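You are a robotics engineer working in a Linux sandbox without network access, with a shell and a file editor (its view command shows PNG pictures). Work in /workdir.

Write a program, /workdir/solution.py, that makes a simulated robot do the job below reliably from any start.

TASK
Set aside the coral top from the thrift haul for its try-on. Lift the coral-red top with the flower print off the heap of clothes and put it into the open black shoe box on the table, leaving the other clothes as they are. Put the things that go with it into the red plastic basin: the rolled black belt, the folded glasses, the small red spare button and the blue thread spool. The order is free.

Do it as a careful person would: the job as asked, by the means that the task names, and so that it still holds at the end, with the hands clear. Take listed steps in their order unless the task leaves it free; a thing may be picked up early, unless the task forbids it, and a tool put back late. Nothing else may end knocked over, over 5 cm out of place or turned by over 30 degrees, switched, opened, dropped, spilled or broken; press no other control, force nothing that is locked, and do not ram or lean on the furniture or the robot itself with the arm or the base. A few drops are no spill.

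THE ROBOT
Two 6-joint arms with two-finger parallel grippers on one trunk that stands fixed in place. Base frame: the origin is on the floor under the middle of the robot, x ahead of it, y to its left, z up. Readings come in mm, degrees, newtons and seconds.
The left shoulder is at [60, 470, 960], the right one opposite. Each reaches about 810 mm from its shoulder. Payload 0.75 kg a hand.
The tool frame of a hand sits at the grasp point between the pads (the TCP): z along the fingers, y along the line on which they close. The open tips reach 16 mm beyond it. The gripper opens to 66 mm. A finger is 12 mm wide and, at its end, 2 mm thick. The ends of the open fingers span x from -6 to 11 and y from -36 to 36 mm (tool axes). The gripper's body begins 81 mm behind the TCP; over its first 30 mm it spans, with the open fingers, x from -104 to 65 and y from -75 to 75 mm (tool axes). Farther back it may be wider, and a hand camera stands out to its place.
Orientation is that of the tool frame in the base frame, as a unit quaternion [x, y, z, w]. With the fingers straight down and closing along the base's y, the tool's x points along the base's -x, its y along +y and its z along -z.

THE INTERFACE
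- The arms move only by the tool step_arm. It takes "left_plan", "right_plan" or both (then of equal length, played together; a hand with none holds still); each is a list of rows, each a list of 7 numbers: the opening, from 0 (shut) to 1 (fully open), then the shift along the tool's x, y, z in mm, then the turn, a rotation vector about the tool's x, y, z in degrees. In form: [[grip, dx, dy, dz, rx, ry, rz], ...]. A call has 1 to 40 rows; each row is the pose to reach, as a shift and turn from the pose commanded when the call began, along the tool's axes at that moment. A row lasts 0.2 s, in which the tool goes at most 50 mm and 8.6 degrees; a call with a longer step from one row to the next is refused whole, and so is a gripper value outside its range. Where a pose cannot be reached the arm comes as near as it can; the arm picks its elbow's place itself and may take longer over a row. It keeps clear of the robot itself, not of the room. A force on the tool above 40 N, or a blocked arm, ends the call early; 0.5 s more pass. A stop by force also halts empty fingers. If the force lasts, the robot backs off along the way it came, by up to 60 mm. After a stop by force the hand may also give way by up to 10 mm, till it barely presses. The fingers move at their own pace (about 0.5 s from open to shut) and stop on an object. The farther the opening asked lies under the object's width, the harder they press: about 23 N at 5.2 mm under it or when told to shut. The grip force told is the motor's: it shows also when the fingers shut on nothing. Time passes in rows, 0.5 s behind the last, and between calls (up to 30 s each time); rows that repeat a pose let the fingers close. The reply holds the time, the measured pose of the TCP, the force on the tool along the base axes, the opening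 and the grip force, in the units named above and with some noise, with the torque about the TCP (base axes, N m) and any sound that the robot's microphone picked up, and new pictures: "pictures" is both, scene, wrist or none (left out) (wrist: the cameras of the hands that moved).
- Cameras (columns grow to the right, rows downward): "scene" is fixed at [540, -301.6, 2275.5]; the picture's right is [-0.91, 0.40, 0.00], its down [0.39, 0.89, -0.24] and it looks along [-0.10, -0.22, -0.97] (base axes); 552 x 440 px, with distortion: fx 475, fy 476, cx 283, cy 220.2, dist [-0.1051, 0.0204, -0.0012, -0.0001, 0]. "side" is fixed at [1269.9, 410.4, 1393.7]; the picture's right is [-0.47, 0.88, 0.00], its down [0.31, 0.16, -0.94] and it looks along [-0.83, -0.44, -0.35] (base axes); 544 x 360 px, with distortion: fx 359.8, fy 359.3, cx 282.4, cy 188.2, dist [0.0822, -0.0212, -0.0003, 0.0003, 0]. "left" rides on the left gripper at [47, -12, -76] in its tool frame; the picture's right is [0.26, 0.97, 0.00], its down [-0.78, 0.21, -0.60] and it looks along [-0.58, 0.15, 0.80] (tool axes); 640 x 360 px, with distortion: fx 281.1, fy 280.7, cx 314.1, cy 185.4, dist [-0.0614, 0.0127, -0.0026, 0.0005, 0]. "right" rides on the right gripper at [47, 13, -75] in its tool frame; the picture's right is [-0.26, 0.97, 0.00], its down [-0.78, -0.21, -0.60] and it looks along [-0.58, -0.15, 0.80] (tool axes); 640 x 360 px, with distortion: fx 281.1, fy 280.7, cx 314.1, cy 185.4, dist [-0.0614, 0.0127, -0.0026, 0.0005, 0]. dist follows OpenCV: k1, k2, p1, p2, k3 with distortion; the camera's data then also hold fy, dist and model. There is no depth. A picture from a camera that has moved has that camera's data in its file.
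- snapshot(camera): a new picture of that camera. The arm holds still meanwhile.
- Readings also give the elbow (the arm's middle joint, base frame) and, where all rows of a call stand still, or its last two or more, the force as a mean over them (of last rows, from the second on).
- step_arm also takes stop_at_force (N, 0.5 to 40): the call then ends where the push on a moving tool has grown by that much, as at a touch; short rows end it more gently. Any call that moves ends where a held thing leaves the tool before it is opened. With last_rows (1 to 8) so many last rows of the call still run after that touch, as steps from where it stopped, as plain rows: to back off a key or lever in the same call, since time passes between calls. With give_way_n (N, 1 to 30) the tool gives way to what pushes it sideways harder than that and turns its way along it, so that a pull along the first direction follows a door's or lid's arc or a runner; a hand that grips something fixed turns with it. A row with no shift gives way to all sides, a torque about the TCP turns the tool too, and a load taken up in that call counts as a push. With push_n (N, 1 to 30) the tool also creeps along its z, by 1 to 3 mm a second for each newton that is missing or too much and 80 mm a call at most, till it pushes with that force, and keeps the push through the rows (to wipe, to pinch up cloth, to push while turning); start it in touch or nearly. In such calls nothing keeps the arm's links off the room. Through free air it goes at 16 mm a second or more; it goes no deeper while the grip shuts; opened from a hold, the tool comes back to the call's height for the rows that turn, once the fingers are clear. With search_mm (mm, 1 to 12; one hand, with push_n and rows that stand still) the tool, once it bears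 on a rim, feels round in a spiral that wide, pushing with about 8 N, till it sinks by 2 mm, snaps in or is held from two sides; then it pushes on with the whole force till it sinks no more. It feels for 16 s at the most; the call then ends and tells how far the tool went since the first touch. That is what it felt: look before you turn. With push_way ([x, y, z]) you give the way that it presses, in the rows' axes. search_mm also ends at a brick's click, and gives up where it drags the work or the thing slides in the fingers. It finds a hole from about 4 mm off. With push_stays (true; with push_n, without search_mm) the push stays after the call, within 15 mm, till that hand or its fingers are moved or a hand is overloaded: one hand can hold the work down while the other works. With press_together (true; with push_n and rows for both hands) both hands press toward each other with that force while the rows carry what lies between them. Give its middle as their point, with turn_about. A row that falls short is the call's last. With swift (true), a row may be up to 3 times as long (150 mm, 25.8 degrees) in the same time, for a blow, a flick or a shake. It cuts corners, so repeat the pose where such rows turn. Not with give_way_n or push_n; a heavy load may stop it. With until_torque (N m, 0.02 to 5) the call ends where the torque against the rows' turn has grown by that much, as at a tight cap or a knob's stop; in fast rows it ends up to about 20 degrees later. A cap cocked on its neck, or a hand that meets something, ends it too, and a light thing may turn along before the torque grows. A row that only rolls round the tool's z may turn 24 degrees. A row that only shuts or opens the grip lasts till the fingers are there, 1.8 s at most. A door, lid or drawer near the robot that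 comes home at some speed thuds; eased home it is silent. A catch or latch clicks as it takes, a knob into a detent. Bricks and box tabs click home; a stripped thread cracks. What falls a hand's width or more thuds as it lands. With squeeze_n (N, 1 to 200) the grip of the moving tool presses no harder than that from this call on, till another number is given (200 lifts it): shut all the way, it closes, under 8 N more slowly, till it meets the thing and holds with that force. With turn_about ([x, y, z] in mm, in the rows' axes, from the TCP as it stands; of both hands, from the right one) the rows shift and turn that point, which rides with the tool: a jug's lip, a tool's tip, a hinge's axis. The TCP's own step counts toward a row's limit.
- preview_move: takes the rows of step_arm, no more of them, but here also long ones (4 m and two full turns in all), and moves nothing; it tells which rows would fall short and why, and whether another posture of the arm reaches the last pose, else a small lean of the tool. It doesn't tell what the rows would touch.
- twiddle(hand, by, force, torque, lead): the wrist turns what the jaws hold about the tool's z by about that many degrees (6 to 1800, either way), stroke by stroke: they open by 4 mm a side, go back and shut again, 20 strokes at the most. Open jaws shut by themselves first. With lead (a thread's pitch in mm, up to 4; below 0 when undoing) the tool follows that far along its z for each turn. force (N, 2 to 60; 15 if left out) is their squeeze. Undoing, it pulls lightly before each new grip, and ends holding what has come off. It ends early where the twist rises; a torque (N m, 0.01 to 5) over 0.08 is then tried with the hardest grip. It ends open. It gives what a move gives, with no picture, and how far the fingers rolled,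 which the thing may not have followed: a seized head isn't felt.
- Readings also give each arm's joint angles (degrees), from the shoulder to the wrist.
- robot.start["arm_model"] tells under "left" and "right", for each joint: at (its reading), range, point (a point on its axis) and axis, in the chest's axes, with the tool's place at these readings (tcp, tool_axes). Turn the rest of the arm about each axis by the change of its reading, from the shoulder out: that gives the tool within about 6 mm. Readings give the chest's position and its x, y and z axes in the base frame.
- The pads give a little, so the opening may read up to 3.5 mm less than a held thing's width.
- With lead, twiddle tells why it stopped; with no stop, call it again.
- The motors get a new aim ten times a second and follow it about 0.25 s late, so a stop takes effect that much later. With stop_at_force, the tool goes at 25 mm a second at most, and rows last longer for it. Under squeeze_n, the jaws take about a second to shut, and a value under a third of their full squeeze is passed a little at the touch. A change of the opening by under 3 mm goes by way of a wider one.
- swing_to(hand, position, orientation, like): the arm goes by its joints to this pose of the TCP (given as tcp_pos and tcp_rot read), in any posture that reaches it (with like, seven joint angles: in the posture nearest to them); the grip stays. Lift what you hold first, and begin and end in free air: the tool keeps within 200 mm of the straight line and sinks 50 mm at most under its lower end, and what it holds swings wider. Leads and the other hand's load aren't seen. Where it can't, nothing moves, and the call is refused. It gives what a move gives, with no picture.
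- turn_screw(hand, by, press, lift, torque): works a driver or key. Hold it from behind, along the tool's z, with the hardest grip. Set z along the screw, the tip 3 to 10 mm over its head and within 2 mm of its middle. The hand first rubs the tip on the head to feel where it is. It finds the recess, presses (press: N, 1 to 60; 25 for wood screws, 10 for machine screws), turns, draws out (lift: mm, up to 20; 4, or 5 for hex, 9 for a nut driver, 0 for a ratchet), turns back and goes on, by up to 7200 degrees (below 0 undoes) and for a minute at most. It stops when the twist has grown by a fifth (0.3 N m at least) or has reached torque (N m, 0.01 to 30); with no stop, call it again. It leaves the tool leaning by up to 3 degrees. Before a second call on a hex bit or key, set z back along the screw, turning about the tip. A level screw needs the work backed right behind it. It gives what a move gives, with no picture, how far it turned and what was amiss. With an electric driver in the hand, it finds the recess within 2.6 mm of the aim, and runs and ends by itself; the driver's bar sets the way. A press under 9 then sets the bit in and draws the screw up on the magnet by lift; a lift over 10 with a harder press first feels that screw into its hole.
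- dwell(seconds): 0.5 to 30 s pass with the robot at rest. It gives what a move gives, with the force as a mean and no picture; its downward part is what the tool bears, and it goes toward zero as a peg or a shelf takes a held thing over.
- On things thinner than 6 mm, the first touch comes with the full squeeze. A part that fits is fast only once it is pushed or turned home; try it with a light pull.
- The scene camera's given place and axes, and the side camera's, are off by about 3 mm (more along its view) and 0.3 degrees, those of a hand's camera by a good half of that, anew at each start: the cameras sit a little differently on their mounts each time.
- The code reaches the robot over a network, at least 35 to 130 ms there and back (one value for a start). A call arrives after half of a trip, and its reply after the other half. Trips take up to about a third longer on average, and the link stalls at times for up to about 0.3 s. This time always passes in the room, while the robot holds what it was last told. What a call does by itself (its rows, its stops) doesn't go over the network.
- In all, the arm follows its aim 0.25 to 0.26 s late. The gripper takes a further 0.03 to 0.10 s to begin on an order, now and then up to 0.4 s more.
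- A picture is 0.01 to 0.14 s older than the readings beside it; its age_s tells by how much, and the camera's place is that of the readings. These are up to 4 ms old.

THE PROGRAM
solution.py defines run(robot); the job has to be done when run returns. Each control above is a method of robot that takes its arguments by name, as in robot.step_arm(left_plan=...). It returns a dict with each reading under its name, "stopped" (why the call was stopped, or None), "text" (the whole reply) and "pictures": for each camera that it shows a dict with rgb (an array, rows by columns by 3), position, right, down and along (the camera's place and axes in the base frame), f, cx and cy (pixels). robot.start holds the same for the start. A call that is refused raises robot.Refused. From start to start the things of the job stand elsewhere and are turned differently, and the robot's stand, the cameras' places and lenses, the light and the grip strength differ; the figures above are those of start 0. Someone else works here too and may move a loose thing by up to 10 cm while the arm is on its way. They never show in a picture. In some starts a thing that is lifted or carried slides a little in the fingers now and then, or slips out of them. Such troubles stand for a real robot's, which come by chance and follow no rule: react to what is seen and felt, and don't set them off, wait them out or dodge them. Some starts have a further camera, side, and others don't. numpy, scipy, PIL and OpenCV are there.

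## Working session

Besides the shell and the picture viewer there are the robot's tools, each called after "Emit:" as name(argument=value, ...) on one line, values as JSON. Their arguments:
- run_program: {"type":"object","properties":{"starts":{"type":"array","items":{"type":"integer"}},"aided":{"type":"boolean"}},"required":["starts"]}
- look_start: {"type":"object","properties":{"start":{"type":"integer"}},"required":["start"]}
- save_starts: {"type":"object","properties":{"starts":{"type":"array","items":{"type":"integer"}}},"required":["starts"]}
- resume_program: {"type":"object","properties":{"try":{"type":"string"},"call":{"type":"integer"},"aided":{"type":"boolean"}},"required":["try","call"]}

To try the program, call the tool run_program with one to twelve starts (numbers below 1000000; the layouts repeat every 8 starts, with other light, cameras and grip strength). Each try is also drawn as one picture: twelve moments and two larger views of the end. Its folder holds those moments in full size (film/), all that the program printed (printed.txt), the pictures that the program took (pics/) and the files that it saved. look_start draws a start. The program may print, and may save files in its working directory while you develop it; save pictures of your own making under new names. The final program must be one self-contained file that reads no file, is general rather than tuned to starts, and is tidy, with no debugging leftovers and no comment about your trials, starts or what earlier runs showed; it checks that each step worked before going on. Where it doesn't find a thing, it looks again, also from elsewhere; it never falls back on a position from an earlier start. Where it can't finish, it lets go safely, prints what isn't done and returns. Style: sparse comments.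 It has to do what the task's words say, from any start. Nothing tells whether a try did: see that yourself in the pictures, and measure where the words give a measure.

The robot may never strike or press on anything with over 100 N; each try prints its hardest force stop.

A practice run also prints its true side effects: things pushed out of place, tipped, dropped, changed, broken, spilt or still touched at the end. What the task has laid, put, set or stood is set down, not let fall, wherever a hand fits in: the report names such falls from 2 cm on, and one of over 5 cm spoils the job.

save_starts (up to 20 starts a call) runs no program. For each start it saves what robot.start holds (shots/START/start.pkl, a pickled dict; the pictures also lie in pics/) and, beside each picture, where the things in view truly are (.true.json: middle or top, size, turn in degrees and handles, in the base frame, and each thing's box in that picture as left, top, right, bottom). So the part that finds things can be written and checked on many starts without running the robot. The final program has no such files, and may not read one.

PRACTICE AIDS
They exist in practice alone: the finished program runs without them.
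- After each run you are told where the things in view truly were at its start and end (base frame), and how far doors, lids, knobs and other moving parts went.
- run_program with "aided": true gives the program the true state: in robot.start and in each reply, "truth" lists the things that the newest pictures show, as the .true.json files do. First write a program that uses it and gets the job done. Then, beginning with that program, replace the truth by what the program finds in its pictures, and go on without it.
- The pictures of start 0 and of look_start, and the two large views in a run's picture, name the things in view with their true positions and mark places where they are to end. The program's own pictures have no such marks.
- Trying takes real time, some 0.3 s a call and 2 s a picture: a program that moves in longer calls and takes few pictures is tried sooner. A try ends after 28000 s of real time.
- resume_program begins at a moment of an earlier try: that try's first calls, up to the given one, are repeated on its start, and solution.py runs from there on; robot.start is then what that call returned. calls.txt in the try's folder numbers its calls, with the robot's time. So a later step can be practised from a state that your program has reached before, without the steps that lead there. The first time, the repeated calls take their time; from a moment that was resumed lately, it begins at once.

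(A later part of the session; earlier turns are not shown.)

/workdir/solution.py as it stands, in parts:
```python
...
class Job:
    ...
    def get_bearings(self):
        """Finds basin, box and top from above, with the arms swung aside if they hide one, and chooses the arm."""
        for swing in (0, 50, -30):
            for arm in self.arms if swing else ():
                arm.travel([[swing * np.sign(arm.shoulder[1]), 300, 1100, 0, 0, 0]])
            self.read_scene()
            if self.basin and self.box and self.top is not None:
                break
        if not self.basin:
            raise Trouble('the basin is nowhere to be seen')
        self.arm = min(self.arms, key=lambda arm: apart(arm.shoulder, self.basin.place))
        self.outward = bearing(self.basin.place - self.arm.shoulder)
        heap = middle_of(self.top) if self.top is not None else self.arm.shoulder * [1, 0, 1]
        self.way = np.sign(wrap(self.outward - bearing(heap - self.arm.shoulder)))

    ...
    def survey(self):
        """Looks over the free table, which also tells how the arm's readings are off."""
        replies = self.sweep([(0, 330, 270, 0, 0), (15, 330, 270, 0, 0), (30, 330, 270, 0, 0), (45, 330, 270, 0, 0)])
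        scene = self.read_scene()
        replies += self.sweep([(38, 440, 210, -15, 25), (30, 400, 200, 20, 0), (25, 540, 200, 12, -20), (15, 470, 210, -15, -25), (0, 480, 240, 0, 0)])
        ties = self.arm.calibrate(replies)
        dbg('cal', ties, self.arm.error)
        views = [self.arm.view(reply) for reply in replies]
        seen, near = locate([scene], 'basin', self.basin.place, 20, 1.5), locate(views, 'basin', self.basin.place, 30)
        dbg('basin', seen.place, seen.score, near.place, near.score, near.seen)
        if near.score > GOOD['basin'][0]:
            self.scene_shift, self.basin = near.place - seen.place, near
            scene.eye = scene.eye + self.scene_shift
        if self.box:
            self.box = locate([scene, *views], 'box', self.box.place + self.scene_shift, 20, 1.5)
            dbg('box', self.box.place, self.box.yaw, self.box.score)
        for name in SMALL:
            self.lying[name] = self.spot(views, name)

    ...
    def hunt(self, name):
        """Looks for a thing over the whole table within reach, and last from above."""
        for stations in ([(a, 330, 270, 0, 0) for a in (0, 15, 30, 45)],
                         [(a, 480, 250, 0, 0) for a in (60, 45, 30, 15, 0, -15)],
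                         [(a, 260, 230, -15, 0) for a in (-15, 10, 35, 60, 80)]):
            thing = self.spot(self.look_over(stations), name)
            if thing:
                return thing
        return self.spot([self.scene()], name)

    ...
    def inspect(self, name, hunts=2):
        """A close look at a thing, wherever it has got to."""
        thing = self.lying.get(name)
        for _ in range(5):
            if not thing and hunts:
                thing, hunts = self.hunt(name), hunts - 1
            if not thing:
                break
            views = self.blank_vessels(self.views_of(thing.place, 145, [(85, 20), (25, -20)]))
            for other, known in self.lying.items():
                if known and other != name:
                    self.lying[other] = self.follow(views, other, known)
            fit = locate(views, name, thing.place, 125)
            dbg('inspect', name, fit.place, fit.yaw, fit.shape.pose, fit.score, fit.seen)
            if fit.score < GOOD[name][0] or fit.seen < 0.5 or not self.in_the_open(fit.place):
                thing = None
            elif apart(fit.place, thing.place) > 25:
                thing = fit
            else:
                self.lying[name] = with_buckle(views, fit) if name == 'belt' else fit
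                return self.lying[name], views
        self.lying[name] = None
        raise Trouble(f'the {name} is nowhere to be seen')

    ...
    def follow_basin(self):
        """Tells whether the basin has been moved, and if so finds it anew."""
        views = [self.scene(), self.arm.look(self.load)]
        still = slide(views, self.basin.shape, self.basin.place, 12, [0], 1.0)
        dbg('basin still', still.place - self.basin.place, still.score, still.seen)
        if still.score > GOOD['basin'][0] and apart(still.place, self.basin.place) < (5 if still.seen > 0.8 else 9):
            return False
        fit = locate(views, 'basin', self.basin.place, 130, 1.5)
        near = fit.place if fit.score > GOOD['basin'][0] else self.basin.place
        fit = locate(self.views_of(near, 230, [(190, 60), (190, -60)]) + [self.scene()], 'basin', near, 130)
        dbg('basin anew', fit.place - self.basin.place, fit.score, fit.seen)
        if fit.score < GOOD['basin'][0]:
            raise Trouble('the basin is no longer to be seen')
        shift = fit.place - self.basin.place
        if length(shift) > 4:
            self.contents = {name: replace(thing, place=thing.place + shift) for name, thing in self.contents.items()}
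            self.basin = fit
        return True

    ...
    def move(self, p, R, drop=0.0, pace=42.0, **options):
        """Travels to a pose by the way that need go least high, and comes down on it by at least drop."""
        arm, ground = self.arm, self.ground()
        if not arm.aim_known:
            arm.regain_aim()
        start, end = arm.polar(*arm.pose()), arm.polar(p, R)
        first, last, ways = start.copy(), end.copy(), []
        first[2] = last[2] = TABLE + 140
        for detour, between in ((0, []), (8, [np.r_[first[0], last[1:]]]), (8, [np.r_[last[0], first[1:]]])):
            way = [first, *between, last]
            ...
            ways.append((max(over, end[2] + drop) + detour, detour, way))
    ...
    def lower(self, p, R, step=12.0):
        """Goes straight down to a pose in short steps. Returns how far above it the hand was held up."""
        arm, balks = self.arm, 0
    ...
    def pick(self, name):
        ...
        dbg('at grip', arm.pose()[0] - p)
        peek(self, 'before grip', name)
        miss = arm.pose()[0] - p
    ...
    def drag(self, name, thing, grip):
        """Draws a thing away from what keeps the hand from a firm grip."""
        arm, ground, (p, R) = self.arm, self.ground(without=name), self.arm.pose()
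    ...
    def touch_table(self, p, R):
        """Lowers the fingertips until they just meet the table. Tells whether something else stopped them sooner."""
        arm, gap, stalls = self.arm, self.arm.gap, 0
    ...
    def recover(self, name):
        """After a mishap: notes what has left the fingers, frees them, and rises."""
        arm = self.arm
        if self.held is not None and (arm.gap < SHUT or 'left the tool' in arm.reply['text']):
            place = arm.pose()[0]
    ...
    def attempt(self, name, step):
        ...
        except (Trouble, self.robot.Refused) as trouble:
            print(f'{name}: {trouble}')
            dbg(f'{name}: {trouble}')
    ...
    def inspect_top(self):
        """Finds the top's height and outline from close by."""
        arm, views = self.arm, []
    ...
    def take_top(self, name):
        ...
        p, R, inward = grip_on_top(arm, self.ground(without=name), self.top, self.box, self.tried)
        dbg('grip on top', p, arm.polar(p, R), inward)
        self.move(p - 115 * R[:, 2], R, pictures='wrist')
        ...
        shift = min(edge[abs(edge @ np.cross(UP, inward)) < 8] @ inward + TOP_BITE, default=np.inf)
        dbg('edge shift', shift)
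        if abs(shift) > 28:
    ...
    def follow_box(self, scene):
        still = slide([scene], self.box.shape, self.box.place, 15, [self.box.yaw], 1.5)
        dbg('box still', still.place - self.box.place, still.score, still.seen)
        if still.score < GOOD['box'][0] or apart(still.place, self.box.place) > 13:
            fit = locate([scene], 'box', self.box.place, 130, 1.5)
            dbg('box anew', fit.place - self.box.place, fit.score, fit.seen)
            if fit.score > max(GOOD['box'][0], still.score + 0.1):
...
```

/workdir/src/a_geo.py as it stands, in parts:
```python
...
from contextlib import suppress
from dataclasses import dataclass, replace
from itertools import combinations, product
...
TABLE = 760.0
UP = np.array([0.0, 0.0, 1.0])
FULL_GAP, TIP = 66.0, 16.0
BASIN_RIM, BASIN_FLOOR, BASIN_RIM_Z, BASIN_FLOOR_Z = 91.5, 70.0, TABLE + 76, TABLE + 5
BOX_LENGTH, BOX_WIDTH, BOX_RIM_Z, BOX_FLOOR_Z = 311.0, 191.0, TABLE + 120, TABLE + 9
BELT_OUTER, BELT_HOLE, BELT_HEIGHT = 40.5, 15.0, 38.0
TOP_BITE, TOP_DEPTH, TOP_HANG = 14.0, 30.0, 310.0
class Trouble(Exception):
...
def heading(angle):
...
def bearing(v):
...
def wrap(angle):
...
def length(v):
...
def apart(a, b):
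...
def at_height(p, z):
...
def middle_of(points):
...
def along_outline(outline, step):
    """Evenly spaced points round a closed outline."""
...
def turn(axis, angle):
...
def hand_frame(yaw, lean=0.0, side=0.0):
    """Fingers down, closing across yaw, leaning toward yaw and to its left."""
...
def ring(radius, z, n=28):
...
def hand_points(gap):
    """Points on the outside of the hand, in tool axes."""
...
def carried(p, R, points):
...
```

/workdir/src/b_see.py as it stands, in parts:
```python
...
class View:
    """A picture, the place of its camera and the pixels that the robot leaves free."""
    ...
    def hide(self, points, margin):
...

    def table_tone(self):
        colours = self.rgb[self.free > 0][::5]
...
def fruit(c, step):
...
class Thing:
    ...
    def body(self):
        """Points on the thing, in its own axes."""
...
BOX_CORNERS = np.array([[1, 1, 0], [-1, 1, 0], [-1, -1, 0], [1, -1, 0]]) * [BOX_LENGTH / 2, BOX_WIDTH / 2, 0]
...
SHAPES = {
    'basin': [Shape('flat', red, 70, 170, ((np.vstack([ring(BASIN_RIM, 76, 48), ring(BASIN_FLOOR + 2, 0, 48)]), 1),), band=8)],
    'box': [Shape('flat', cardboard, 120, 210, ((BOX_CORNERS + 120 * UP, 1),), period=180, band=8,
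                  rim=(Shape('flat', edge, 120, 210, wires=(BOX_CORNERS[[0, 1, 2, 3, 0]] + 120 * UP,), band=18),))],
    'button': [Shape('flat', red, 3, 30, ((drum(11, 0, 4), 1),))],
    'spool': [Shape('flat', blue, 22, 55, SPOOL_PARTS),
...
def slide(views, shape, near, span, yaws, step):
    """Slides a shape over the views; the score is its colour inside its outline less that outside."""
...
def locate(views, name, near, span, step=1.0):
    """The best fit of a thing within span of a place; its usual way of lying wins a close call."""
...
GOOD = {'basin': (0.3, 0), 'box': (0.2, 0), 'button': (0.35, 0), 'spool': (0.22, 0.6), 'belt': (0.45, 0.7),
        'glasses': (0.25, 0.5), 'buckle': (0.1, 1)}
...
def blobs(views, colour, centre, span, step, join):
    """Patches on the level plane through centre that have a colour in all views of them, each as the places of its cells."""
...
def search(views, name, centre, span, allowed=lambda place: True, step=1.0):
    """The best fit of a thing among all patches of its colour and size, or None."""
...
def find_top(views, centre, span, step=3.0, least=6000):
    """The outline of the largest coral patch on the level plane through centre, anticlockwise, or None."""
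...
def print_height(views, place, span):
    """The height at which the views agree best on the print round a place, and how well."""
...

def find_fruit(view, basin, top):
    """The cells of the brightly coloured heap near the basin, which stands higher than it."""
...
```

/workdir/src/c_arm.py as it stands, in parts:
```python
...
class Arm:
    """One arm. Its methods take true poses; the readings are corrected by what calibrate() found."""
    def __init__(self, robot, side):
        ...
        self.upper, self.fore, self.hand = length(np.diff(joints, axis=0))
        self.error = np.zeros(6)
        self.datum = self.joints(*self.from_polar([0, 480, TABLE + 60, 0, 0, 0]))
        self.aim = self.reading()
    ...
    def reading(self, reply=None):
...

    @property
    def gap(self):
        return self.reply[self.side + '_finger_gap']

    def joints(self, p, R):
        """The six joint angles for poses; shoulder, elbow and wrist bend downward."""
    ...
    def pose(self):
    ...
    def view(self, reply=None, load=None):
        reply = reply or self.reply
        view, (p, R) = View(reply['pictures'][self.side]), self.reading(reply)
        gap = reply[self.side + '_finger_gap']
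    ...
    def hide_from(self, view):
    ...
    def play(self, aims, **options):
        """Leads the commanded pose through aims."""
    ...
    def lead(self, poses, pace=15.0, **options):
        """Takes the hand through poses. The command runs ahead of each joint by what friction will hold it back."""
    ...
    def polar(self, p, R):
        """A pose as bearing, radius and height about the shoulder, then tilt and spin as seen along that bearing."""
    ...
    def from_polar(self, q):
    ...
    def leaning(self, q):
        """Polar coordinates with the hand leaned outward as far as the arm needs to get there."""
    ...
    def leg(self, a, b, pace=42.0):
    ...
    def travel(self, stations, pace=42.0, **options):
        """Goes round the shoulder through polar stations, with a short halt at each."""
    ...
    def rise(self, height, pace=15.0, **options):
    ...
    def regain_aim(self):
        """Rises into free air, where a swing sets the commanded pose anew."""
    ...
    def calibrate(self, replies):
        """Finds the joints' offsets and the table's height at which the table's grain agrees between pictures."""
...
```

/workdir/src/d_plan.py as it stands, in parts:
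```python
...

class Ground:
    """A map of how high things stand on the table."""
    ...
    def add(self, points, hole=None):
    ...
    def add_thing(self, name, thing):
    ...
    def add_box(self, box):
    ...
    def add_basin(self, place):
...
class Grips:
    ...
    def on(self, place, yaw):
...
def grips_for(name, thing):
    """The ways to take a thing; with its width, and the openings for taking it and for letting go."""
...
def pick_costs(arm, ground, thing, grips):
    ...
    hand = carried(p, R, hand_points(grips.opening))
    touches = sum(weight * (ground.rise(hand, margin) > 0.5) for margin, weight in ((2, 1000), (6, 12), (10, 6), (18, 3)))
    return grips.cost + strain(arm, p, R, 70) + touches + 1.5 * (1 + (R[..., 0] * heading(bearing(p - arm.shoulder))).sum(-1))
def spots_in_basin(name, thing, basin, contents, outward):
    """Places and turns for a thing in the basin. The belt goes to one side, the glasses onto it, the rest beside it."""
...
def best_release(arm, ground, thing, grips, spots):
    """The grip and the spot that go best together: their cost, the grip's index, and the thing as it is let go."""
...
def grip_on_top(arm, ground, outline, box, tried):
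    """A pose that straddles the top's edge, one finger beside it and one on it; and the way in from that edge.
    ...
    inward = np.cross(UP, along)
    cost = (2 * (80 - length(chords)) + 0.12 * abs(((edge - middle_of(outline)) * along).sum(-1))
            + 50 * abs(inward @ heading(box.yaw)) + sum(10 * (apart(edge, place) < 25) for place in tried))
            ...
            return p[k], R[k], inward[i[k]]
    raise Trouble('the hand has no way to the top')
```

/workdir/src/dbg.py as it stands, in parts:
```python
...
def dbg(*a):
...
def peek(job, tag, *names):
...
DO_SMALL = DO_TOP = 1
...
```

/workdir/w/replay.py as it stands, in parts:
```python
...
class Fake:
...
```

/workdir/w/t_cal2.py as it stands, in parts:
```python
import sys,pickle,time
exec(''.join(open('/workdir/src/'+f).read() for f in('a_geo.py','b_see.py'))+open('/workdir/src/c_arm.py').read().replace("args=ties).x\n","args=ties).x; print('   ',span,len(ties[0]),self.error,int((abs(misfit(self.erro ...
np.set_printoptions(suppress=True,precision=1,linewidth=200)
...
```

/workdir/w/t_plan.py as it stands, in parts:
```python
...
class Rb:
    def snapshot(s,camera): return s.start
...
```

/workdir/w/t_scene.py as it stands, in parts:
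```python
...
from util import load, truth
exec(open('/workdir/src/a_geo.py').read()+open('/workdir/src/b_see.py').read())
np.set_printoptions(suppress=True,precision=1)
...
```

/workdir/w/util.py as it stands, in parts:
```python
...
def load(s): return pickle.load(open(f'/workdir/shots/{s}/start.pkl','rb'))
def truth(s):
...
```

```bash
cd /workdir && cp -r src src_v3 && cat > src/e_job.py <<'E'

# ---------------------------------------------------------------- the job

SMALL = ('button', 'belt', 'spool', 'glasses')
SQUEEZE = {'button': 7, 'belt': 200, 'spool': 20, 'glasses': 12}
SAG, SHUT = 16.0, 2.8


class Job:
    def __init__(self, robot):
        self.robot = robot
        self.troubles = (Trouble, robot.Refused)
        self.arms = [Arm(robot, side) for side in ('left', 'right')]
        self.arm = self.arms[0]
        self.outward, self.way = 0.0, 1.0
        self.scene_shift = np.zeros(3)
        self.basin = self.box = self.top = self.heap = self.fruit = None
        self.lying, self.contents = {}, {}
        self.held = self.load = None
        self.tried, self.boxed = [], False

    # -- finding things

    def scene(self):
        view = View(self.robot.snapshot(camera='scene')['pictures']['scene'])
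        for arm in self.arms:
            arm.hide_from(view)
        view.tone, view.eye = view.table_tone(), view.eye + self.scene_shift
        return view

    def without_vessels(self, views):
        hulls = [self.basin.points(self.basin.body())] + ([self.box.points(np.vstack([BOX_CORNERS, self.box.body()]))] if self.box else [])
        return [view.without(hulls, 3) for view in views]

    def without_reds(self, views):
        hulls = [self.basin.points(self.basin.body())] + ([] if self.fruit is None else [np.vstack([self.fruit + 40 * UP, self.fruit - 40 * UP])])
        return [view.without(hulls, 5) for view in views]

    def spot_top(self, view):
        top = find_top(self.without_reds([view]), at_height(self.basin.place, TABLE + 100), 1200, least=15000)
        self.top = self.top if top is None else top

    def spot_large_things(self, view):
        """Looks for basin, box and top where they aren't known yet, and tells whether all are now."""
        self.basin = self.basin or search([view], 'basin', np.array([500.0, 0, 0]), 1300, step=1.5)
        if self.basin:
            self.box = self.box or search([view], 'box', self.basin.place, 800, step=1.5)
            if self.top is None:
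                self.spot_top(view)
        return self.basin and self.box and self.top is not None

    def get_bearings(self):
        """Finds the large things from above, else with the arms swung aside, else from the hands; and chooses the arm."""
        found, views = self.spot_large_things(self.scene()), []
        for swing in (50, -30, 10):
            if not found:
                for arm in self.arms:
                    arm.travel([[swing * np.sign(arm.shoulder[1]), 330, 1100, 0, -15, 0]], pictures='wrist')
                    views.append(arm.view())
                found = self.spot_large_things(self.scene())
        for view in views:
            view.tone = view.table_tone()
            found = found or self.spot_large_things(view)
        if not self.basin:
            raise Trouble('the basin is nowhere to be seen')
        self.arm = min(self.arms, key=lambda arm: apart(arm.shoulder, self.basin.place))
        self.outward = bearing(self.basin.place - self.arm.shoulder)
        crowded = self.box.place if self.box else self.arm.shoulder * [1, 0, 1]
        self.way = np.sign(wrap(self.outward - bearing((crowded if self.top is None else middle_of(self.top)) - self.arm.shoulder)))

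    def station(self, angle, radius, height, lean=0, spin=0):
        """Polar coordinates of a place to look from, with the angle counted from the basin toward the free table."""
        return [self.outward + self.way * angle, radius, TABLE + height, 0, -lean, self.way * spin]

    def sweep(self, stations):
        replies = []
        for station in stations:
            self.arm.travel([self.station(*station)], pictures='wrist')
            replies.append(self.arm.reply)
        return replies

    def look_over(self, stations):
        self.arm.opening = FULL_GAP
        self.move(*self.arm.from_polar(self.station(*stations[0])))
        return [self.arm.view(reply) for reply in self.sweep(stations)]

    def survey(self):
        """Looks over the free table, which also tells how the arm's readings are off."""
        replies = self.sweep([(angle, 330, 270) for angle in (0, 15, 30, 45)])
        scene = self.scene()
        self.box = search([scene], 'box', self.basin.place, 800, step=1.5) or self.box
        self.spot_top(scene)
        self.heap = None if self.top is None else middle_of(self.top)
        self.fruit = find_fruit(self.without_vessels([scene])[0], self.basin.place, self.heap)
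        for aside in (0, 10, 20):
            replies += self.sweep([(38 + aside, 440, 210, -15, 25), (30 + aside, 400, 200, 20), (25 + aside, 540, 200, 12, -20),
                                   (15 + aside, 470, 210, -15, -25), (aside, 480, 240)])
            ties = self.arm.calibrate(replies)
            dbg('cal', ties, self.arm.error)
            if ties > 120:
                break
        else:
            raise Trouble("the hand's pictures do not agree with each other")
        views = [self.arm.view(reply) for reply in replies]
        from_above, from_near = locate([scene], 'basin', self.basin.place, 50, 1.5), locate(views, 'basin', self.basin.place, 50)
        dbg('basin', from_above.place, from_above.score, from_near.place, from_near.score, from_near.seen)
        if min(from_above.score, from_near.score) > GOOD['basin'][0]:
            self.scene_shift = from_near.place - from_above.place
            scene.eye = scene.eye + self.scene_shift
        self.basin = from_near if from_near.score > GOOD['basin'][0] else from_above
        if self.box:
            self.box = locate([scene, *views], 'box', self.box.place + self.scene_shift, 20, 1.5)
            dbg('box', self.box.place, self.box.yaw, self.box.score)
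        self.lying = {name: self.spot(views, name) for name in SMALL}

    def in_the_open(self, place):
        return (180 < apart(place, self.arm.shoulder) < 800 and apart(place, self.basin.place) > BASIN_FLOOR + 8
                and (self.fruit is None or apart(place, self.fruit).min() > 45)
                and (self.heap is None or apart(place, self.heap) > 280)
                and not (self.box and (abs((place - self.box.place) @ turn('z', self.box.yaw)) < BOX_CORNERS[0])[:2].all()))

    def spot(self, views, name):
        centre = self.arm.shoulder + 450 * heading(self.outward + 25 * self.way)
        thing = search(self.without_vessels(views), name, centre, 520, self.in_the_open)
        dbg('spot', name, thing and (thing.place, thing.yaw, thing.shape.pose, thing.score, thing.seen))
        return thing

    def hunt(self, name):
        """Looks for a thing over the whole table within reach, and last from above."""
        for stations in ([(angle, 330, 270) for angle in (0, 15, 30, 45)],
                         [(angle, 480, 250) for angle in (60, 45, 30, 15, 0, -15)],
                         [(angle, 260, 230, -15) for angle in (-15, 10, 35, 60, 80)]):
            thing = self.spot(self.look_over(stations), name)
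            if thing:
                return thing
        return self.spot([self.scene()], name)

    def views_of(self, place, height, offsets):
        """Pictures of a place from an upright hand that stands back from it toward the shoulder, and aside."""
        arm, views = self.arm, []
        for back, aside in offsets:
            radius = np.clip(apart(place, arm.shoulder) - back, 220, 555)
            p, R = arm.from_polar([bearing(place - arm.shoulder) + np.degrees(aside / radius), radius, TABLE + height, 0, 0, 0])
            self.move(p + UP * max(self.ground().rise(carried(p, R, self.outline()), 18) + SAG, 0), R, pictures='wrist')
            views.append(arm.view(load=self.load))
        return views

    def inspect(self, name, hunts=2):
        """A close look at a thing, wherever it has got to."""
        thing = self.lying.get(name)
        for _ in range(5):
            if not thing and hunts:
                thing, hunts = self.hunt(name), hunts - 1
            if not thing:
                break
            views = self.views_of(thing.place, 145, [(85, 20), (25, -20)])
            self.follow_vessels(views)
            views = self.without_vessels(views)
            for other, known in self.lying.items():
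                if known and other != name:
                    self.lying[other] = self.follow(views, other, known)
            fit = locate(views, name, thing.place, 125)
            dbg('inspect', name, fit.place, fit.yaw, fit.shape.pose, fit.score, fit.seen)
            if fit.score < GOOD[name][0] or fit.seen < 0.5 or not self.in_the_open(fit.place):
                thing = None
            elif apart(fit.place, thing.place) > 25:
                thing = fit
            else:
                self.lying[name] = with_buckle(views, fit) if name == 'belt' else fit
                return self.lying[name], views
        self.lying[name] = None
        raise Trouble('it is nowhere to be seen')

    def follow(self, views, name, known):
        """Where a thing that may lie in the way is now, as far as the views tell."""
        still = slide(views, known.shape, known.place, 10, [known.yaw], 1.0)
        if still.seen < 0.8 or still.score > GOOD[name][0] * 0.8:
            return known
        fit = locate(views, name, known.place, 110)
        return fit if fit.score > GOOD[name][0] and self.in_the_open(fit.place) else known

    def follow_box(self, views):
        still = slide(views, self.box.shape, self.box.place, 9, [self.box.yaw], 1.5)
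        dbg('box still', still.place - self.box.place, still.score, still.seen)
        if still.seen > 0.8 and still.score < 1.5 * GOOD['box'][0]:
            fit = locate(views, 'box', self.box.place, 130, 1.5)
            dbg('box anew', fit.place - self.box.place, fit.score, fit.seen)
            if fit.seen > 0.8 and fit.score > max(GOOD['box'][0], still.score + 0.12):
                self.box = fit

    def follow_vessels(self, views):
        """Makes sure of where box and basin stand. Tells whether the arm had to go and look."""
        views = [self.scene(), *views]
        if self.box:
            self.follow_box(views[:1])
        still = slide(views, self.basin.shape, self.basin.place, 12, [0], 1.0)
        dbg('basin still', still.place - self.basin.place, still.score, still.seen)
        if still.score > GOOD['basin'][0] and apart(still.place, self.basin.place) < (6 if still.seen > 0.8 else 9):
            return False
        fit = locate(views, 'basin', self.basin.place, 130, 1.5)
        near = fit.place if fit.score > GOOD['basin'][0] else self.basin.place
        fit = locate(self.views_of(near, 230, [(190, 60), (190, -60)]) + [self.scene()], 'basin', near, 130)
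        dbg('basin anew', fit.place - self.basin.place, fit.score, fit.seen)
        if fit.score < GOOD['basin'][0]:
            raise Trouble('the basin is no longer to be seen')
        shift = fit.place - self.basin.place
        if length(shift) > 4:
            self.contents = {name: replace(thing, place=thing.place + shift) for name, thing in self.contents.items()}
            self.basin = fit
        return True

    # -- moving among things

    def ground(self, without=None):
        ground = Ground(self.arm.shoulder)
        ground.add_basin(self.basin.place)
        if self.box:
            ground.add_box(self.box)
        if self.heap is not None and without != 'top':
            ground.add(at_height(self.heap, 0) + ring(230, TABLE + 125))
        if self.fruit is not None:
            ground.add(self.fruit + 60 * UP)
            ground.add(at_height(self.fruit.mean(0), 0) + ring(152, TABLE + 122))
        for name, thing in [*self.lying.items(), *self.contents.items()]:
            if thing and name != without:
                ground.add_thing(name, thing)
        return ground

    def outline(self):
        points = hand_points(self.arm.opening if self.load is None else self.arm.gap)
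        return points if self.load is None else np.vstack([points, self.load])

    def move(self, p, R, drop=0.0, pace=42.0, **options):
        """Travels to a pose by the way that need go least high, and comes down on it by at least drop."""
        arm, ground = self.arm, self.ground()
        if not arm.aim_known:
            arm.regain_aim()
        start, end = arm.polar(*arm.pose()), arm.polar(p, R)
        first, last, ways = start.copy(), end.copy(), []
        first[2] = last[2] = TABLE + 140
        for detour, between in ((0, []), (8, [np.r_[first[0], last[1:]]]), (8, [np.r_[last[0], first[1:]]])):
            way = [first, *between, last]
            poses = [arm.from_polar(first)] + [pose for a, b in zip(way, way[1:]) for pose in arm.leg(a, b, 15)]
            over = first[2] + ground.rise(carried(*map(np.array, zip(*poses)), self.outline()), 18).max() + SAG + 6
            ways.append((max(over, end[2] + drop) + detour, detour, way))
        cost, detour, way = min(ways, key=lambda way: way[0])
        way = np.array(way)
        way[:, 2] = cost - detour
        way[0, 2] = max(way[0, 2], start[2])
        arm.travel([*way, end], pace, **options)

    def lower(self, p, R, step=12.0):
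        """Goes straight down to a pose in short steps. Returns how far above it the hand was held up."""
        arm, balks = self.arm, 0
        while (height := arm.pose()[0][2] - p[2]) > 2 and balks < 2:
            down = min(height / np.ceil(height / step), 6 if balks else step)
            arm.lead([(p + (height - down) * UP, R)], 7)
            balks = balks + 1 if p[2] + height - arm.pose()[0][2] < 0.4 * down else 0
            balks += 2 * (arm.upward_force > 15)
        return height if height > 2 else 0.0

    def check_hold(self, least=SHUT, most=FULL_GAP):
        if not least < self.arm.gap < most:
            raise Trouble('it is not in the fingers')

    def recover(self, name):
        """After a mishap: notes what has left the fingers, frees them, and rises."""
        arm = self.arm
        if self.held and (arm.gap < SHUT or 'left the tool' in arm.reply['text']):
            place = arm.pose()[0]
            if name in SMALL and apart(place, self.basin.place) < BASIN_RIM - 15:
                self.contents[name], self.lying[name] = replace(self.held[0], place=at_height(place, BASIN_FLOOR_Z)), None
            elif name in SMALL:
                self.lying[name] = replace(self.held[0], place=at_height(place, TABLE))
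            self.held = self.load = None
        if not self.held and arm.opening < arm.gap + 3:
            arm.grip(max(arm.gap + 14, 30))
        if not arm.aim_known:
            arm.regain_aim()
        arm.rise(max(TABLE + (130 if name in SMALL else 220) - arm.pose()[0][2], 10))

    def attempt(self, step, name):
        try:
            return step(name)
        except self.troubles as trouble:
            print(f'{name}: {trouble}')
            dbg(f'{name}: {trouble}')
        for _ in range(3):
            with suppress(*self.troubles):
                return self.recover(name)

    # -- the small things

    def release_for(self, name, thing, grips):
        spots = spots_in_basin(name, thing, self.basin.place, self.contents, self.outward)
        cost, i, release = best_release(self.arm, self.ground(without=name), thing, grips, spots)
        dbg('plan', name, 'pick', grips.cost[i], self.arm.polar(*grips[i].on(thing.place, thing.yaw)), 'total', cost, 'release', release.place - self.basin.place, self.arm.polar(*grips[i].on(release.place, release.yaw)))
        if not np.isfinite(cost) or release.place[2] > BASIN_RIM_Z - 10:
            raise Trouble('there is no way to set it down in the basin')
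        return grips[[i]], release

    def choose_grip(self, name, thing):
        grips = grips_for(name, thing)
        grips.cost = pick_costs(self.arm, self.ground(without=name), thing, grips)
        order = np.argsort(grips.cost)
        order = order[grips.cost[order] < BLOCKED]
        if not len(order):
            raise Trouble('the hand has no way to it')
        if not grips.firm[order[0]]:
            return grips[order[:1]]
        order = order[grips.firm[order]]
        leans = grips.R[order, 2, 0].round(2)
        few = np.concatenate([order[leans == lean][:1 if name == 'button' else 24] for lean in np.unique(leans)])
        return self.release_for(name, thing, grips[few])[0]

    def pick(self, name):
        arm = self.arm
        arm.opening = FULL_GAP
        thing, views = self.inspect(name)
        grip = self.choose_grip(name, thing)
        p, R = grip[0].on(thing.place, thing.yaw)
        arm.opening = grip.opening
        self.move(at_height(p, TABLE + thing.body()[:, 2].max() + TIP + 30), R, drop=40, pictures='wrist')
        last = self.without_vessels([arm.view()])
        check = slide(last, thing.shape, thing.place, 24, [thing.yaw], 1.0)
        dbg('check', check.place - thing.place, check.score, check.seen)
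        if check.seen > 0.3 and (check.score < 0.5 * GOOD[name][0] or apart(check.place, thing.place) > 12):
            raise Trouble('it has moved')
        thing = replace(thing, place=slide(views + last, thing.shape, thing.place, 6, [thing.yaw], 1.0).place)
        p, R = grip[0].on(thing.place, thing.yaw)
        if name == 'button':
            if self.lower(p + 6 * UP, R) or self.touch_table(p):
                raise Trouble('the fingers met something beside it')
        elif self.lower(p, R) > (11 if name == 'belt' else 7):
            raise Trouble('the fingers came down on it')
        miss = arm.pose()[0] - p
        dbg('at grip', miss)
        peek(self, 'before grip', name)
        if name == 'button':
            arm.grip(grip.width - 0.7, squeeze_n=200)
        arm.grip(0, squeeze_n=SQUEEZE[name])
        peek(self, 'gripped', name)
        if not grip.firm[0]:
            return self.drag(name, thing, grip)
        self.check_hold(0.55 * grip.width, min(1.2 * grip.width + 2, grip.opening - 4))
        grip.p[0] += (miss - R[:, 1] * (miss @ R[:, 1])) @ turn('z', thing.yaw)
        if name == 'belt' and thing.shape.pose == 'flat':
            grip.p[0, :2] *= (BELT_OUTER - arm.gap / 2) / length(grip.p[0, :2])
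        self.held, self.load, self.lying[name] = (thing, grip), (thing.body() - grip.p[0]) @ grip.R[0], None
        arm.rise(45)
        peek(self, 'lifted', name)
        self.check_hold()

    def touch_table(self, p):
        """Lowers the fingertips until they just meet the table. Tells whether something else stopped them sooner."""
        arm, gap, lags = self.arm, self.arm.gap, []
        for _ in range(8):
            lags.append(arm.reading()[0][2] - arm.aim[0][2])
            height, held_up = arm.pose()[0][2] - p[2], lags[-1] - min(lags)
            if held_up > (2.2 if height < 2 else 3.5 if height < 5 else 6) or (height < 5 and abs(arm.gap - gap) > 0.35):
                break
            arm.play([(arm.aim[0] - 2.5 * UP, arm.aim[1])] * 2)
        dbg('touch', arm.pose()[0] - p)
        return height > 7

    def drag(self, name, thing, grip):
        """Draws a thing away from what keeps the hand from a firm grip."""
        arm, ground, (p, R) = self.arm, self.ground(without=name), self.arm.pose()
        self.check_hold()
        shifts = 45 * heading(bearing(-np.sign(R[2, 1]) * R[:, 1]) + np.array([0, 25, -25, 50, -50]))
        points = np.vstack([thing.points(thing.body()), carried(p, R, hand_points(grip.opening))])
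        shift = shifts[ground.rise(points + shifts[:, None], 10).clip(3).argmin()]
        arm.lead([(p + shift + UP, R)], 6)
        arm.grip(grip.opening)
        peek(self, 'dragged', name)
        self.lying[name] = replace(thing, place=thing.place + shift)
        arm.rise(60, 10)

    def set_down(self, name):
        arm, (thing, grip) = self.arm, self.held
        for look in (True, True, False):
            release = self.release_for(name, thing, grip)[1]
            p, R = grip[0].on(release.place, release.yaw)
            self.move(p + (BASIN_RIM_Z + SAG + 8 - release.place[2]) * UP, R, pace=30)
            self.check_hold()
            if not (look and self.follow_vessels([arm.look(self.load)])):
                break
        arm.lead([(p + max(BASIN_FLOOR_Z + 66 - release.place[2], 24) * UP, R)])
        self.check_hold()
        short = self.lower(p, R)
        dbg('release', arm.pose()[0] - p, short, release.place)
        peek(self, 'down', name, 'basin')
        self.held = self.load = None
        self.contents[name] = replace(release, place=at_height(release.place + arm.pose()[0] - p, BASIN_FLOOR_Z + short))
        arm.grip(max(grip.parting, arm.gap + 8))
        arm.rise(75, 10)
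        peek(self, 'left', name, 'basin')

    def put_back(self, name):
        thing, grip = self.held
        p, R = grip[0].on(thing.place, thing.yaw)
        with suppress(*self.troubles):
            self.move(p + 50 * UP, R)
            self.lower(p, R)
        self.held, self.load, self.lying[name] = None, None, thing
        self.arm.grip(grip.opening)
        self.arm.rise(75, 10)

    def check_table(self, _):
        """Looks over the table once more: what still lies there is not in the basin."""
        views = self.look_over([(angle, 380, 270) for angle in (0, 15, 30, 45)])
        self.lying = {name: self.spot(views, name) for name in SMALL}
        for name in list(self.contents):
            with suppress(Trouble):
                self.inspect(name, hunts=0)
                del self.contents[name]

    def fill_basin(self):
        """Brings each small thing over; one that is hard to get is tried again when the others are out of its way."""
        for _ in range(3):
            for name in np.repeat(SMALL, 3).tolist():
                if name not in self.contents:
                    self.attempt(self.pick, name)
                for step in (self.set_down, self.set_down, self.set_down, self.put_back):
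                    if self.held:
                        self.attempt(step, name)
            self.attempt(self.check_table, 'table')
            if len(self.contents) == len(SMALL):
                break

    # -- the top

    def inspect_top(self):
        """Finds the top's height and outline from close by."""
        arm, views = self.arm, []
        middle = middle_of(self.top)
        radius = np.clip(apart(middle, arm.shoulder) - 190, 220, 530)
        for aside, out in ((60, 0), (-60, 0), (0, 40)):
            self.move(*arm.from_polar([bearing(middle - arm.shoulder) + np.degrees(aside / radius), radius + out, TABLE + 310, 0, -20, 0]), pictures='wrist')
            views += self.without_reds([arm.view()])
        height, score = print_height(views, middle, 70)
        top = find_top(views, at_height(middle, height - 12), 300, 2.0)
        dbg('top', middle, height, score, None if top is None else middle_of(top))
        if top is None or score < 0.3:
            raise Trouble('it is not where it was seen')
        self.top = top

    def take_top(self, name):
        arm = self.arm
        arm.opening = FULL_GAP
        self.inspect_top()
        p, R, inward = grip_on_top(arm, self.ground(without=name), self.top, self.box, self.tried)
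        dbg('grip on top', p, arm.polar(p, R), inward)
        self.move(p - 115 * R[:, 2], R, pictures='wrist')
        near = find_top(self.without_reds([arm.view()]), at_height(p, self.top[0, 2]), 220, 1.5, 2000)
        edge = np.zeros((0, 3)) if near is None else along_outline(near, 2) - p
        shift = min(edge[abs(edge @ np.cross(UP, inward)) < 8] @ inward + TOP_BITE, default=np.inf)
        dbg('edge shift', shift)
        self.tried.append(p)
        if abs(shift) > 28:
            raise Trouble('its edge is not where it was seen')
        p = p + shift * inward
        arm.lead([(p + 62 * UP, R)])
        arm.lead([(p + 35 * UP, R), (p, R)], 12)
        arm.grip(0, squeeze_n=200)
        self.check_hold()
        self.held = (p, R, np.sign(inward @ R[:, 1]))
        over = arm.polar(at_height(0.7 * middle_of(self.top) + 0.3 * self.box.place, BOX_RIM_Z + TOP_HANG), R)
        over[1] = min(over[1], 560)
        arm.travel([arm.leaning(arm.polar(*arm.pose()) + [0, 0, 130, 0, 0, 0]), arm.leaning(over)], 35)
        peek(self, 'lifted', 'top')
        self.check_hold()

    def lay_top(self, _):
        """Lets the top's lower end down by one long wall of the box, and lays the rest over toward the other."""
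        arm = self.arm
        self.follow_box([self.scene()])
        here = arm.polar(*arm.pose())
        R = min((hand_frame(self.box.yaw + flip) for flip in (0, 180)), key=lambda R: abs(arm.polar(self.box.place, R)[5] - here[5]))
        high, touching, low = (arm.leaning(arm.polar(at_height(self.box.place + offset * self.held[2] * R[:, 1], z), R))
                               for offset, z in ((20, BOX_RIM_Z + TOP_HANG), (20, BOX_FLOOR_Z + 260), (-18, BOX_FLOOR_Z + 65)))
        arm.travel([arm.leaning(np.r_[here[:2], high[2], here[3:]])] * int(here[2] < high[2] - 30) + [high], 30)
        peek(self, 'over', 'top', 'box')
        self.check_hold()
        arm.travel([touching, low], 25)
        peek(self, 'down', 'top', 'box')
        self.held = None
        arm.grip(45)
        arm.rise(130, 25)
        peek(self, 'left', 'top', 'box')

    def put_top_back(self, _):
        p, R, _ = self.held
        with suppress(*self.troubles):
            self.arm.travel([self.arm.leaning(self.arm.polar(p + height * UP, R)) for height in (TOP_HANG, 20)], 25)
        self.held = None
        self.arm.grip(FULL_GAP)
        self.arm.rise(130, 25)

    def check_box(self, _):
        """Looks from the hand and from above whether coral shows inside the box's rim, and nowhere round it."""
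        self.arm.opening = FULL_GAP
        views = self.views_of(self.box.place, 330, [(60, 0)])
        self.move(*self.arm.from_polar(self.station(40, 350, 300)))
        views = self.without_reds([*views, self.scene()])
        self.follow_box(views[1:])
        rim = self.box.points(BOX_CORNERS + 10 * np.sign(BOX_CORNERS) + (BOX_RIM_Z - TABLE) * UP)
        inside = any(find_top([view], middle_of(rim), 170) is not None for view in views)
        self.boxed = inside and all(find_top([view.without([rim], 2)], middle_of(rim), 330, least=800) is None for view in views)
        dbg('boxed', inside, [[len(c) * 9 for c in blobs([view.without([rim], 2)], coral, middle_of(rim), 330, 3.0, 24)] for view in views])
        if not self.boxed:
            self.spot_top(views[1])

    def fill_box(self):
        for station in ((45, 330, 270), (80, 260, 300)):
            if not self.box or self.top is None:
                self.spot_large_things(*self.look_over([station]))
                self.spot_large_things(self.scene())
        if not self.box or self.top is None:
            raise Trouble(f"the {'top' if self.box else 'box'} is nowhere to be seen")
        self.spot_top(self.scene())
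        for _ in range(5):
            beyond = length(along_outline(self.top, 10) - self.arm.shoulder).min() - self.arm.span
            if beyond > 0:
                raise Trouble(f'the top lies {beyond:.0f} mm beyond the reach of the arm')
            self.attempt(self.take_top, 'top')
            for step in (self.lay_top, self.lay_top, self.lay_top, self.put_top_back):
                if self.held:
                    self.attempt(step, 'top')
            self.attempt(self.check_box, 'top')
            if self.boxed:
                break

    def report(self):
        undone = [f'the {name} into the basin' for name in SMALL if name not in self.contents] + ['the top into the box'] * (not self.boxed)
        print('Not done: ' + ', '.join(undone) + '.' if undone else 'Done.')


def run(robot):
    job = Job(robot)
    try:
        job.get_bearings()
        job.survey()
        job.fill_basin()
        job.fill_box()
    except job.troubles as trouble:
        print(trouble)
    job.report()
E
python3 - <<'E'
p='src/b_see.py'; s=open(p).read()
s=s.replace('''    def table_tone(self):''','''    def without(self, hulls, margin):
        view = copy(self)
        view.free = self.free.copy()
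        for points in hulls:
            view.hide(points, margin)
        return view

    def table_tone(self):''')
a=s.index('def find_fruit')
s=s[:a]+'''def find_fruit(view, basin, heap):
    """The cells of the brightly coloured pile that stands near the basin and higher than it, or None."""
    patches = blobs([view], fruit, at_height(basin, TABLE + 140), 480, 3.0, 24)
    patches = [cells for cells in patches if len(cells) * 9 > 2000 and (heap is None or apart(cells.mean(0), heap) > 300)]
    return np.vstack(patches) if patches else None


def with_buckle(views, belt):
    if belt.shape.pose != 'flat':
        return belt
    fits = [slide(views, shape, belt.place, 3, np.arange(0, 360, 3), 1.0) for shape in SHAPES['buckle']]
    best = max(fits, key=lambda fit: fit.score * fit.seen * (1.3 if fit.shape.pose == 'flat' else 1))
    return replace(belt, yaw=best.yaw, tail=best.shape.wires)
'''
open(p,'w').write(s)
p='src/a_geo.py'; s=open(p).read()
s=s.replace("from dataclasses","from copy import copy\nfrom dataclasses")
open(p,'w').write(s)
p='src/c_arm.py'; s=open(p).read()
s=s.replace('''        self.error = np.zeros(6)
''','''        self.span = self.upper + self.fore + self.hand + TIP
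        self.error = np.zeros(6)
''')
s=s.replace('''    def joints(self, p, R):''','''    @property
    def upward_force(self):
        return self.reply[self.side + '_wrist_force'][2]

    def joints(self, p, R):''')
open(p,'w').write(s)
p='src/d_plan.py'; s=open(p).read()
s=s.replace("class Ground:","BLOCKED = 1000\n\n\nclass Ground:").replace("((2, 1000),","((2, BLOCKED),").replace("0.12 * abs(((edge","0.2 * abs(((edge")
s=s.replace("'the hand has no way to the top'","'the hand has no way to it'")
open(p,'w').write(s)
E
cat > src/var.py <<'E'
_fb, _fx = Job.fill_basin, Job.fill_box
Job.fill_basin = lambda self: DO_SMALL and _fb(self)
Job.fill_box = lambda self: DO_TOP and _fx(self)
VARIANTS = {}
E
cat > final.sh <<'E'
#!/bin/bash
cd /workdir/src && cat a_geo.py b_see.py c_arm.py d_plan.py e_job.py | grep -v '^ *\(dbg\|peek\)(' > /workdir/solution.py && python3 -m py_compile /workdir/solution.py && ! grep -n 'dbg\|peek' /workdir/solution.py && echo final built
E
chmod +x final.sh; ./final.sh; python3 -m pyflakes solution.py 2>&1 | head; ./build.sh a_geo.py b_see.py c_arm.py d_plan.py e_job.py dbg.py var.py
cat > w/t_large.py <<'E'
import sys,time; sys.path.insert(0,'/workdir/w')
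from replay import *
from util import load,truth
out=[]
for s in range(40):
    st=load(s); T=truth(s); f=Fake(st); f.Refused=KeyError; f.snapshot=lambda camera: st
    job=Job(f); sc=job.scene(); ok=job.spot_large_things(sc)
    if not ok: out.append(f'{s}:MISS{bool(job.basin),bool(job.box),job.top is not None}'); continue
    heap=middle_of(job.top); fr=find_fruit(job.without_vessels([sc])[0],job.basin.place,heap)
    e=lambda p,n: apart(p,T[n]['centre'])
    job.fruit=fr; job.heap=heap; job.arm=min(job.arms,key=lambda a:apart(a.shoulder,job.basin.place)); g=job.ground()
    h=g.rise((job.basin.place+ring(75,0))[None],2)[0]
    out.append(f"{s}:{e(job.basin.place,'red plastic basin'):.0f},{e(job.box.place,'shoe box'):.0f},{e(heap,'coral print fleece top'):.0f},f{apart(fr.mean(0),job.basin.place):.0f}/{apart(fr,job.basin.place).min():.0f},h{h:.0f}" if fr is not None else f'{s}:nofruit')
print(' '.join(out))
E
python3 w/t_large.py
```

```text
final built
python3.13: No module named pyflakes
built
0:8,10,21,f255/138,h33 1:13,9,17,f250/155,h33 2:2,3,26,f256/140,h122 3:11,9,13,f254/134,h31 4:4,7,21,f257/149,h34 5:5,3,25,f254/142,h33 6:7,5,29,f268/165,h32 7:6,5,19,f252/133,h31 8:10,10,21,f255/141,h33 9:9,8,19,f253/145,h122 10:11,9,19,f251/137,h33 11:4,1,24,f255/144,h32 12:9,10,24,f258/161,h122 13:6,6,19,f259/137,h33 14:6,3,19,f255/137,h122 15:4,7,39,f253/136,h34 16:4,5,29,f256/133,h122 17:5,7,20,f256/143,h34 18:2,7,25,f254/134,h122 19:7,2,18,f256/149,h34 20:8,5,28,f257/135,h34 21:4,6,26,f255/134,h122 22:4,8,26,f254/143,h33 23:13,11,14,f241/157,h34 24:6,5,27,f255/137,h122 25:6,2,20,f263/148,h31 26:5,11,32,f235/162,h34 27:7,8,31,f259/145,h33 28:13,7,17,f261/156,h122 29:10,10,17,f254/142,h33 30:2,7,30,f258/154,h122 31:9,6,19,f255/139,h34 32:4,5,25,f252/142,h32 33:10,4,23,f260/163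,h122 34:8,10,19,f245/160,h122 35:10,4,16,f253/130,h122 36:4,2,18,f257/160,h34 37:2,8,28,f258/144,h35 38:2,4,26,f254/134,h122 39:2,6,32,f250/137,h33
```

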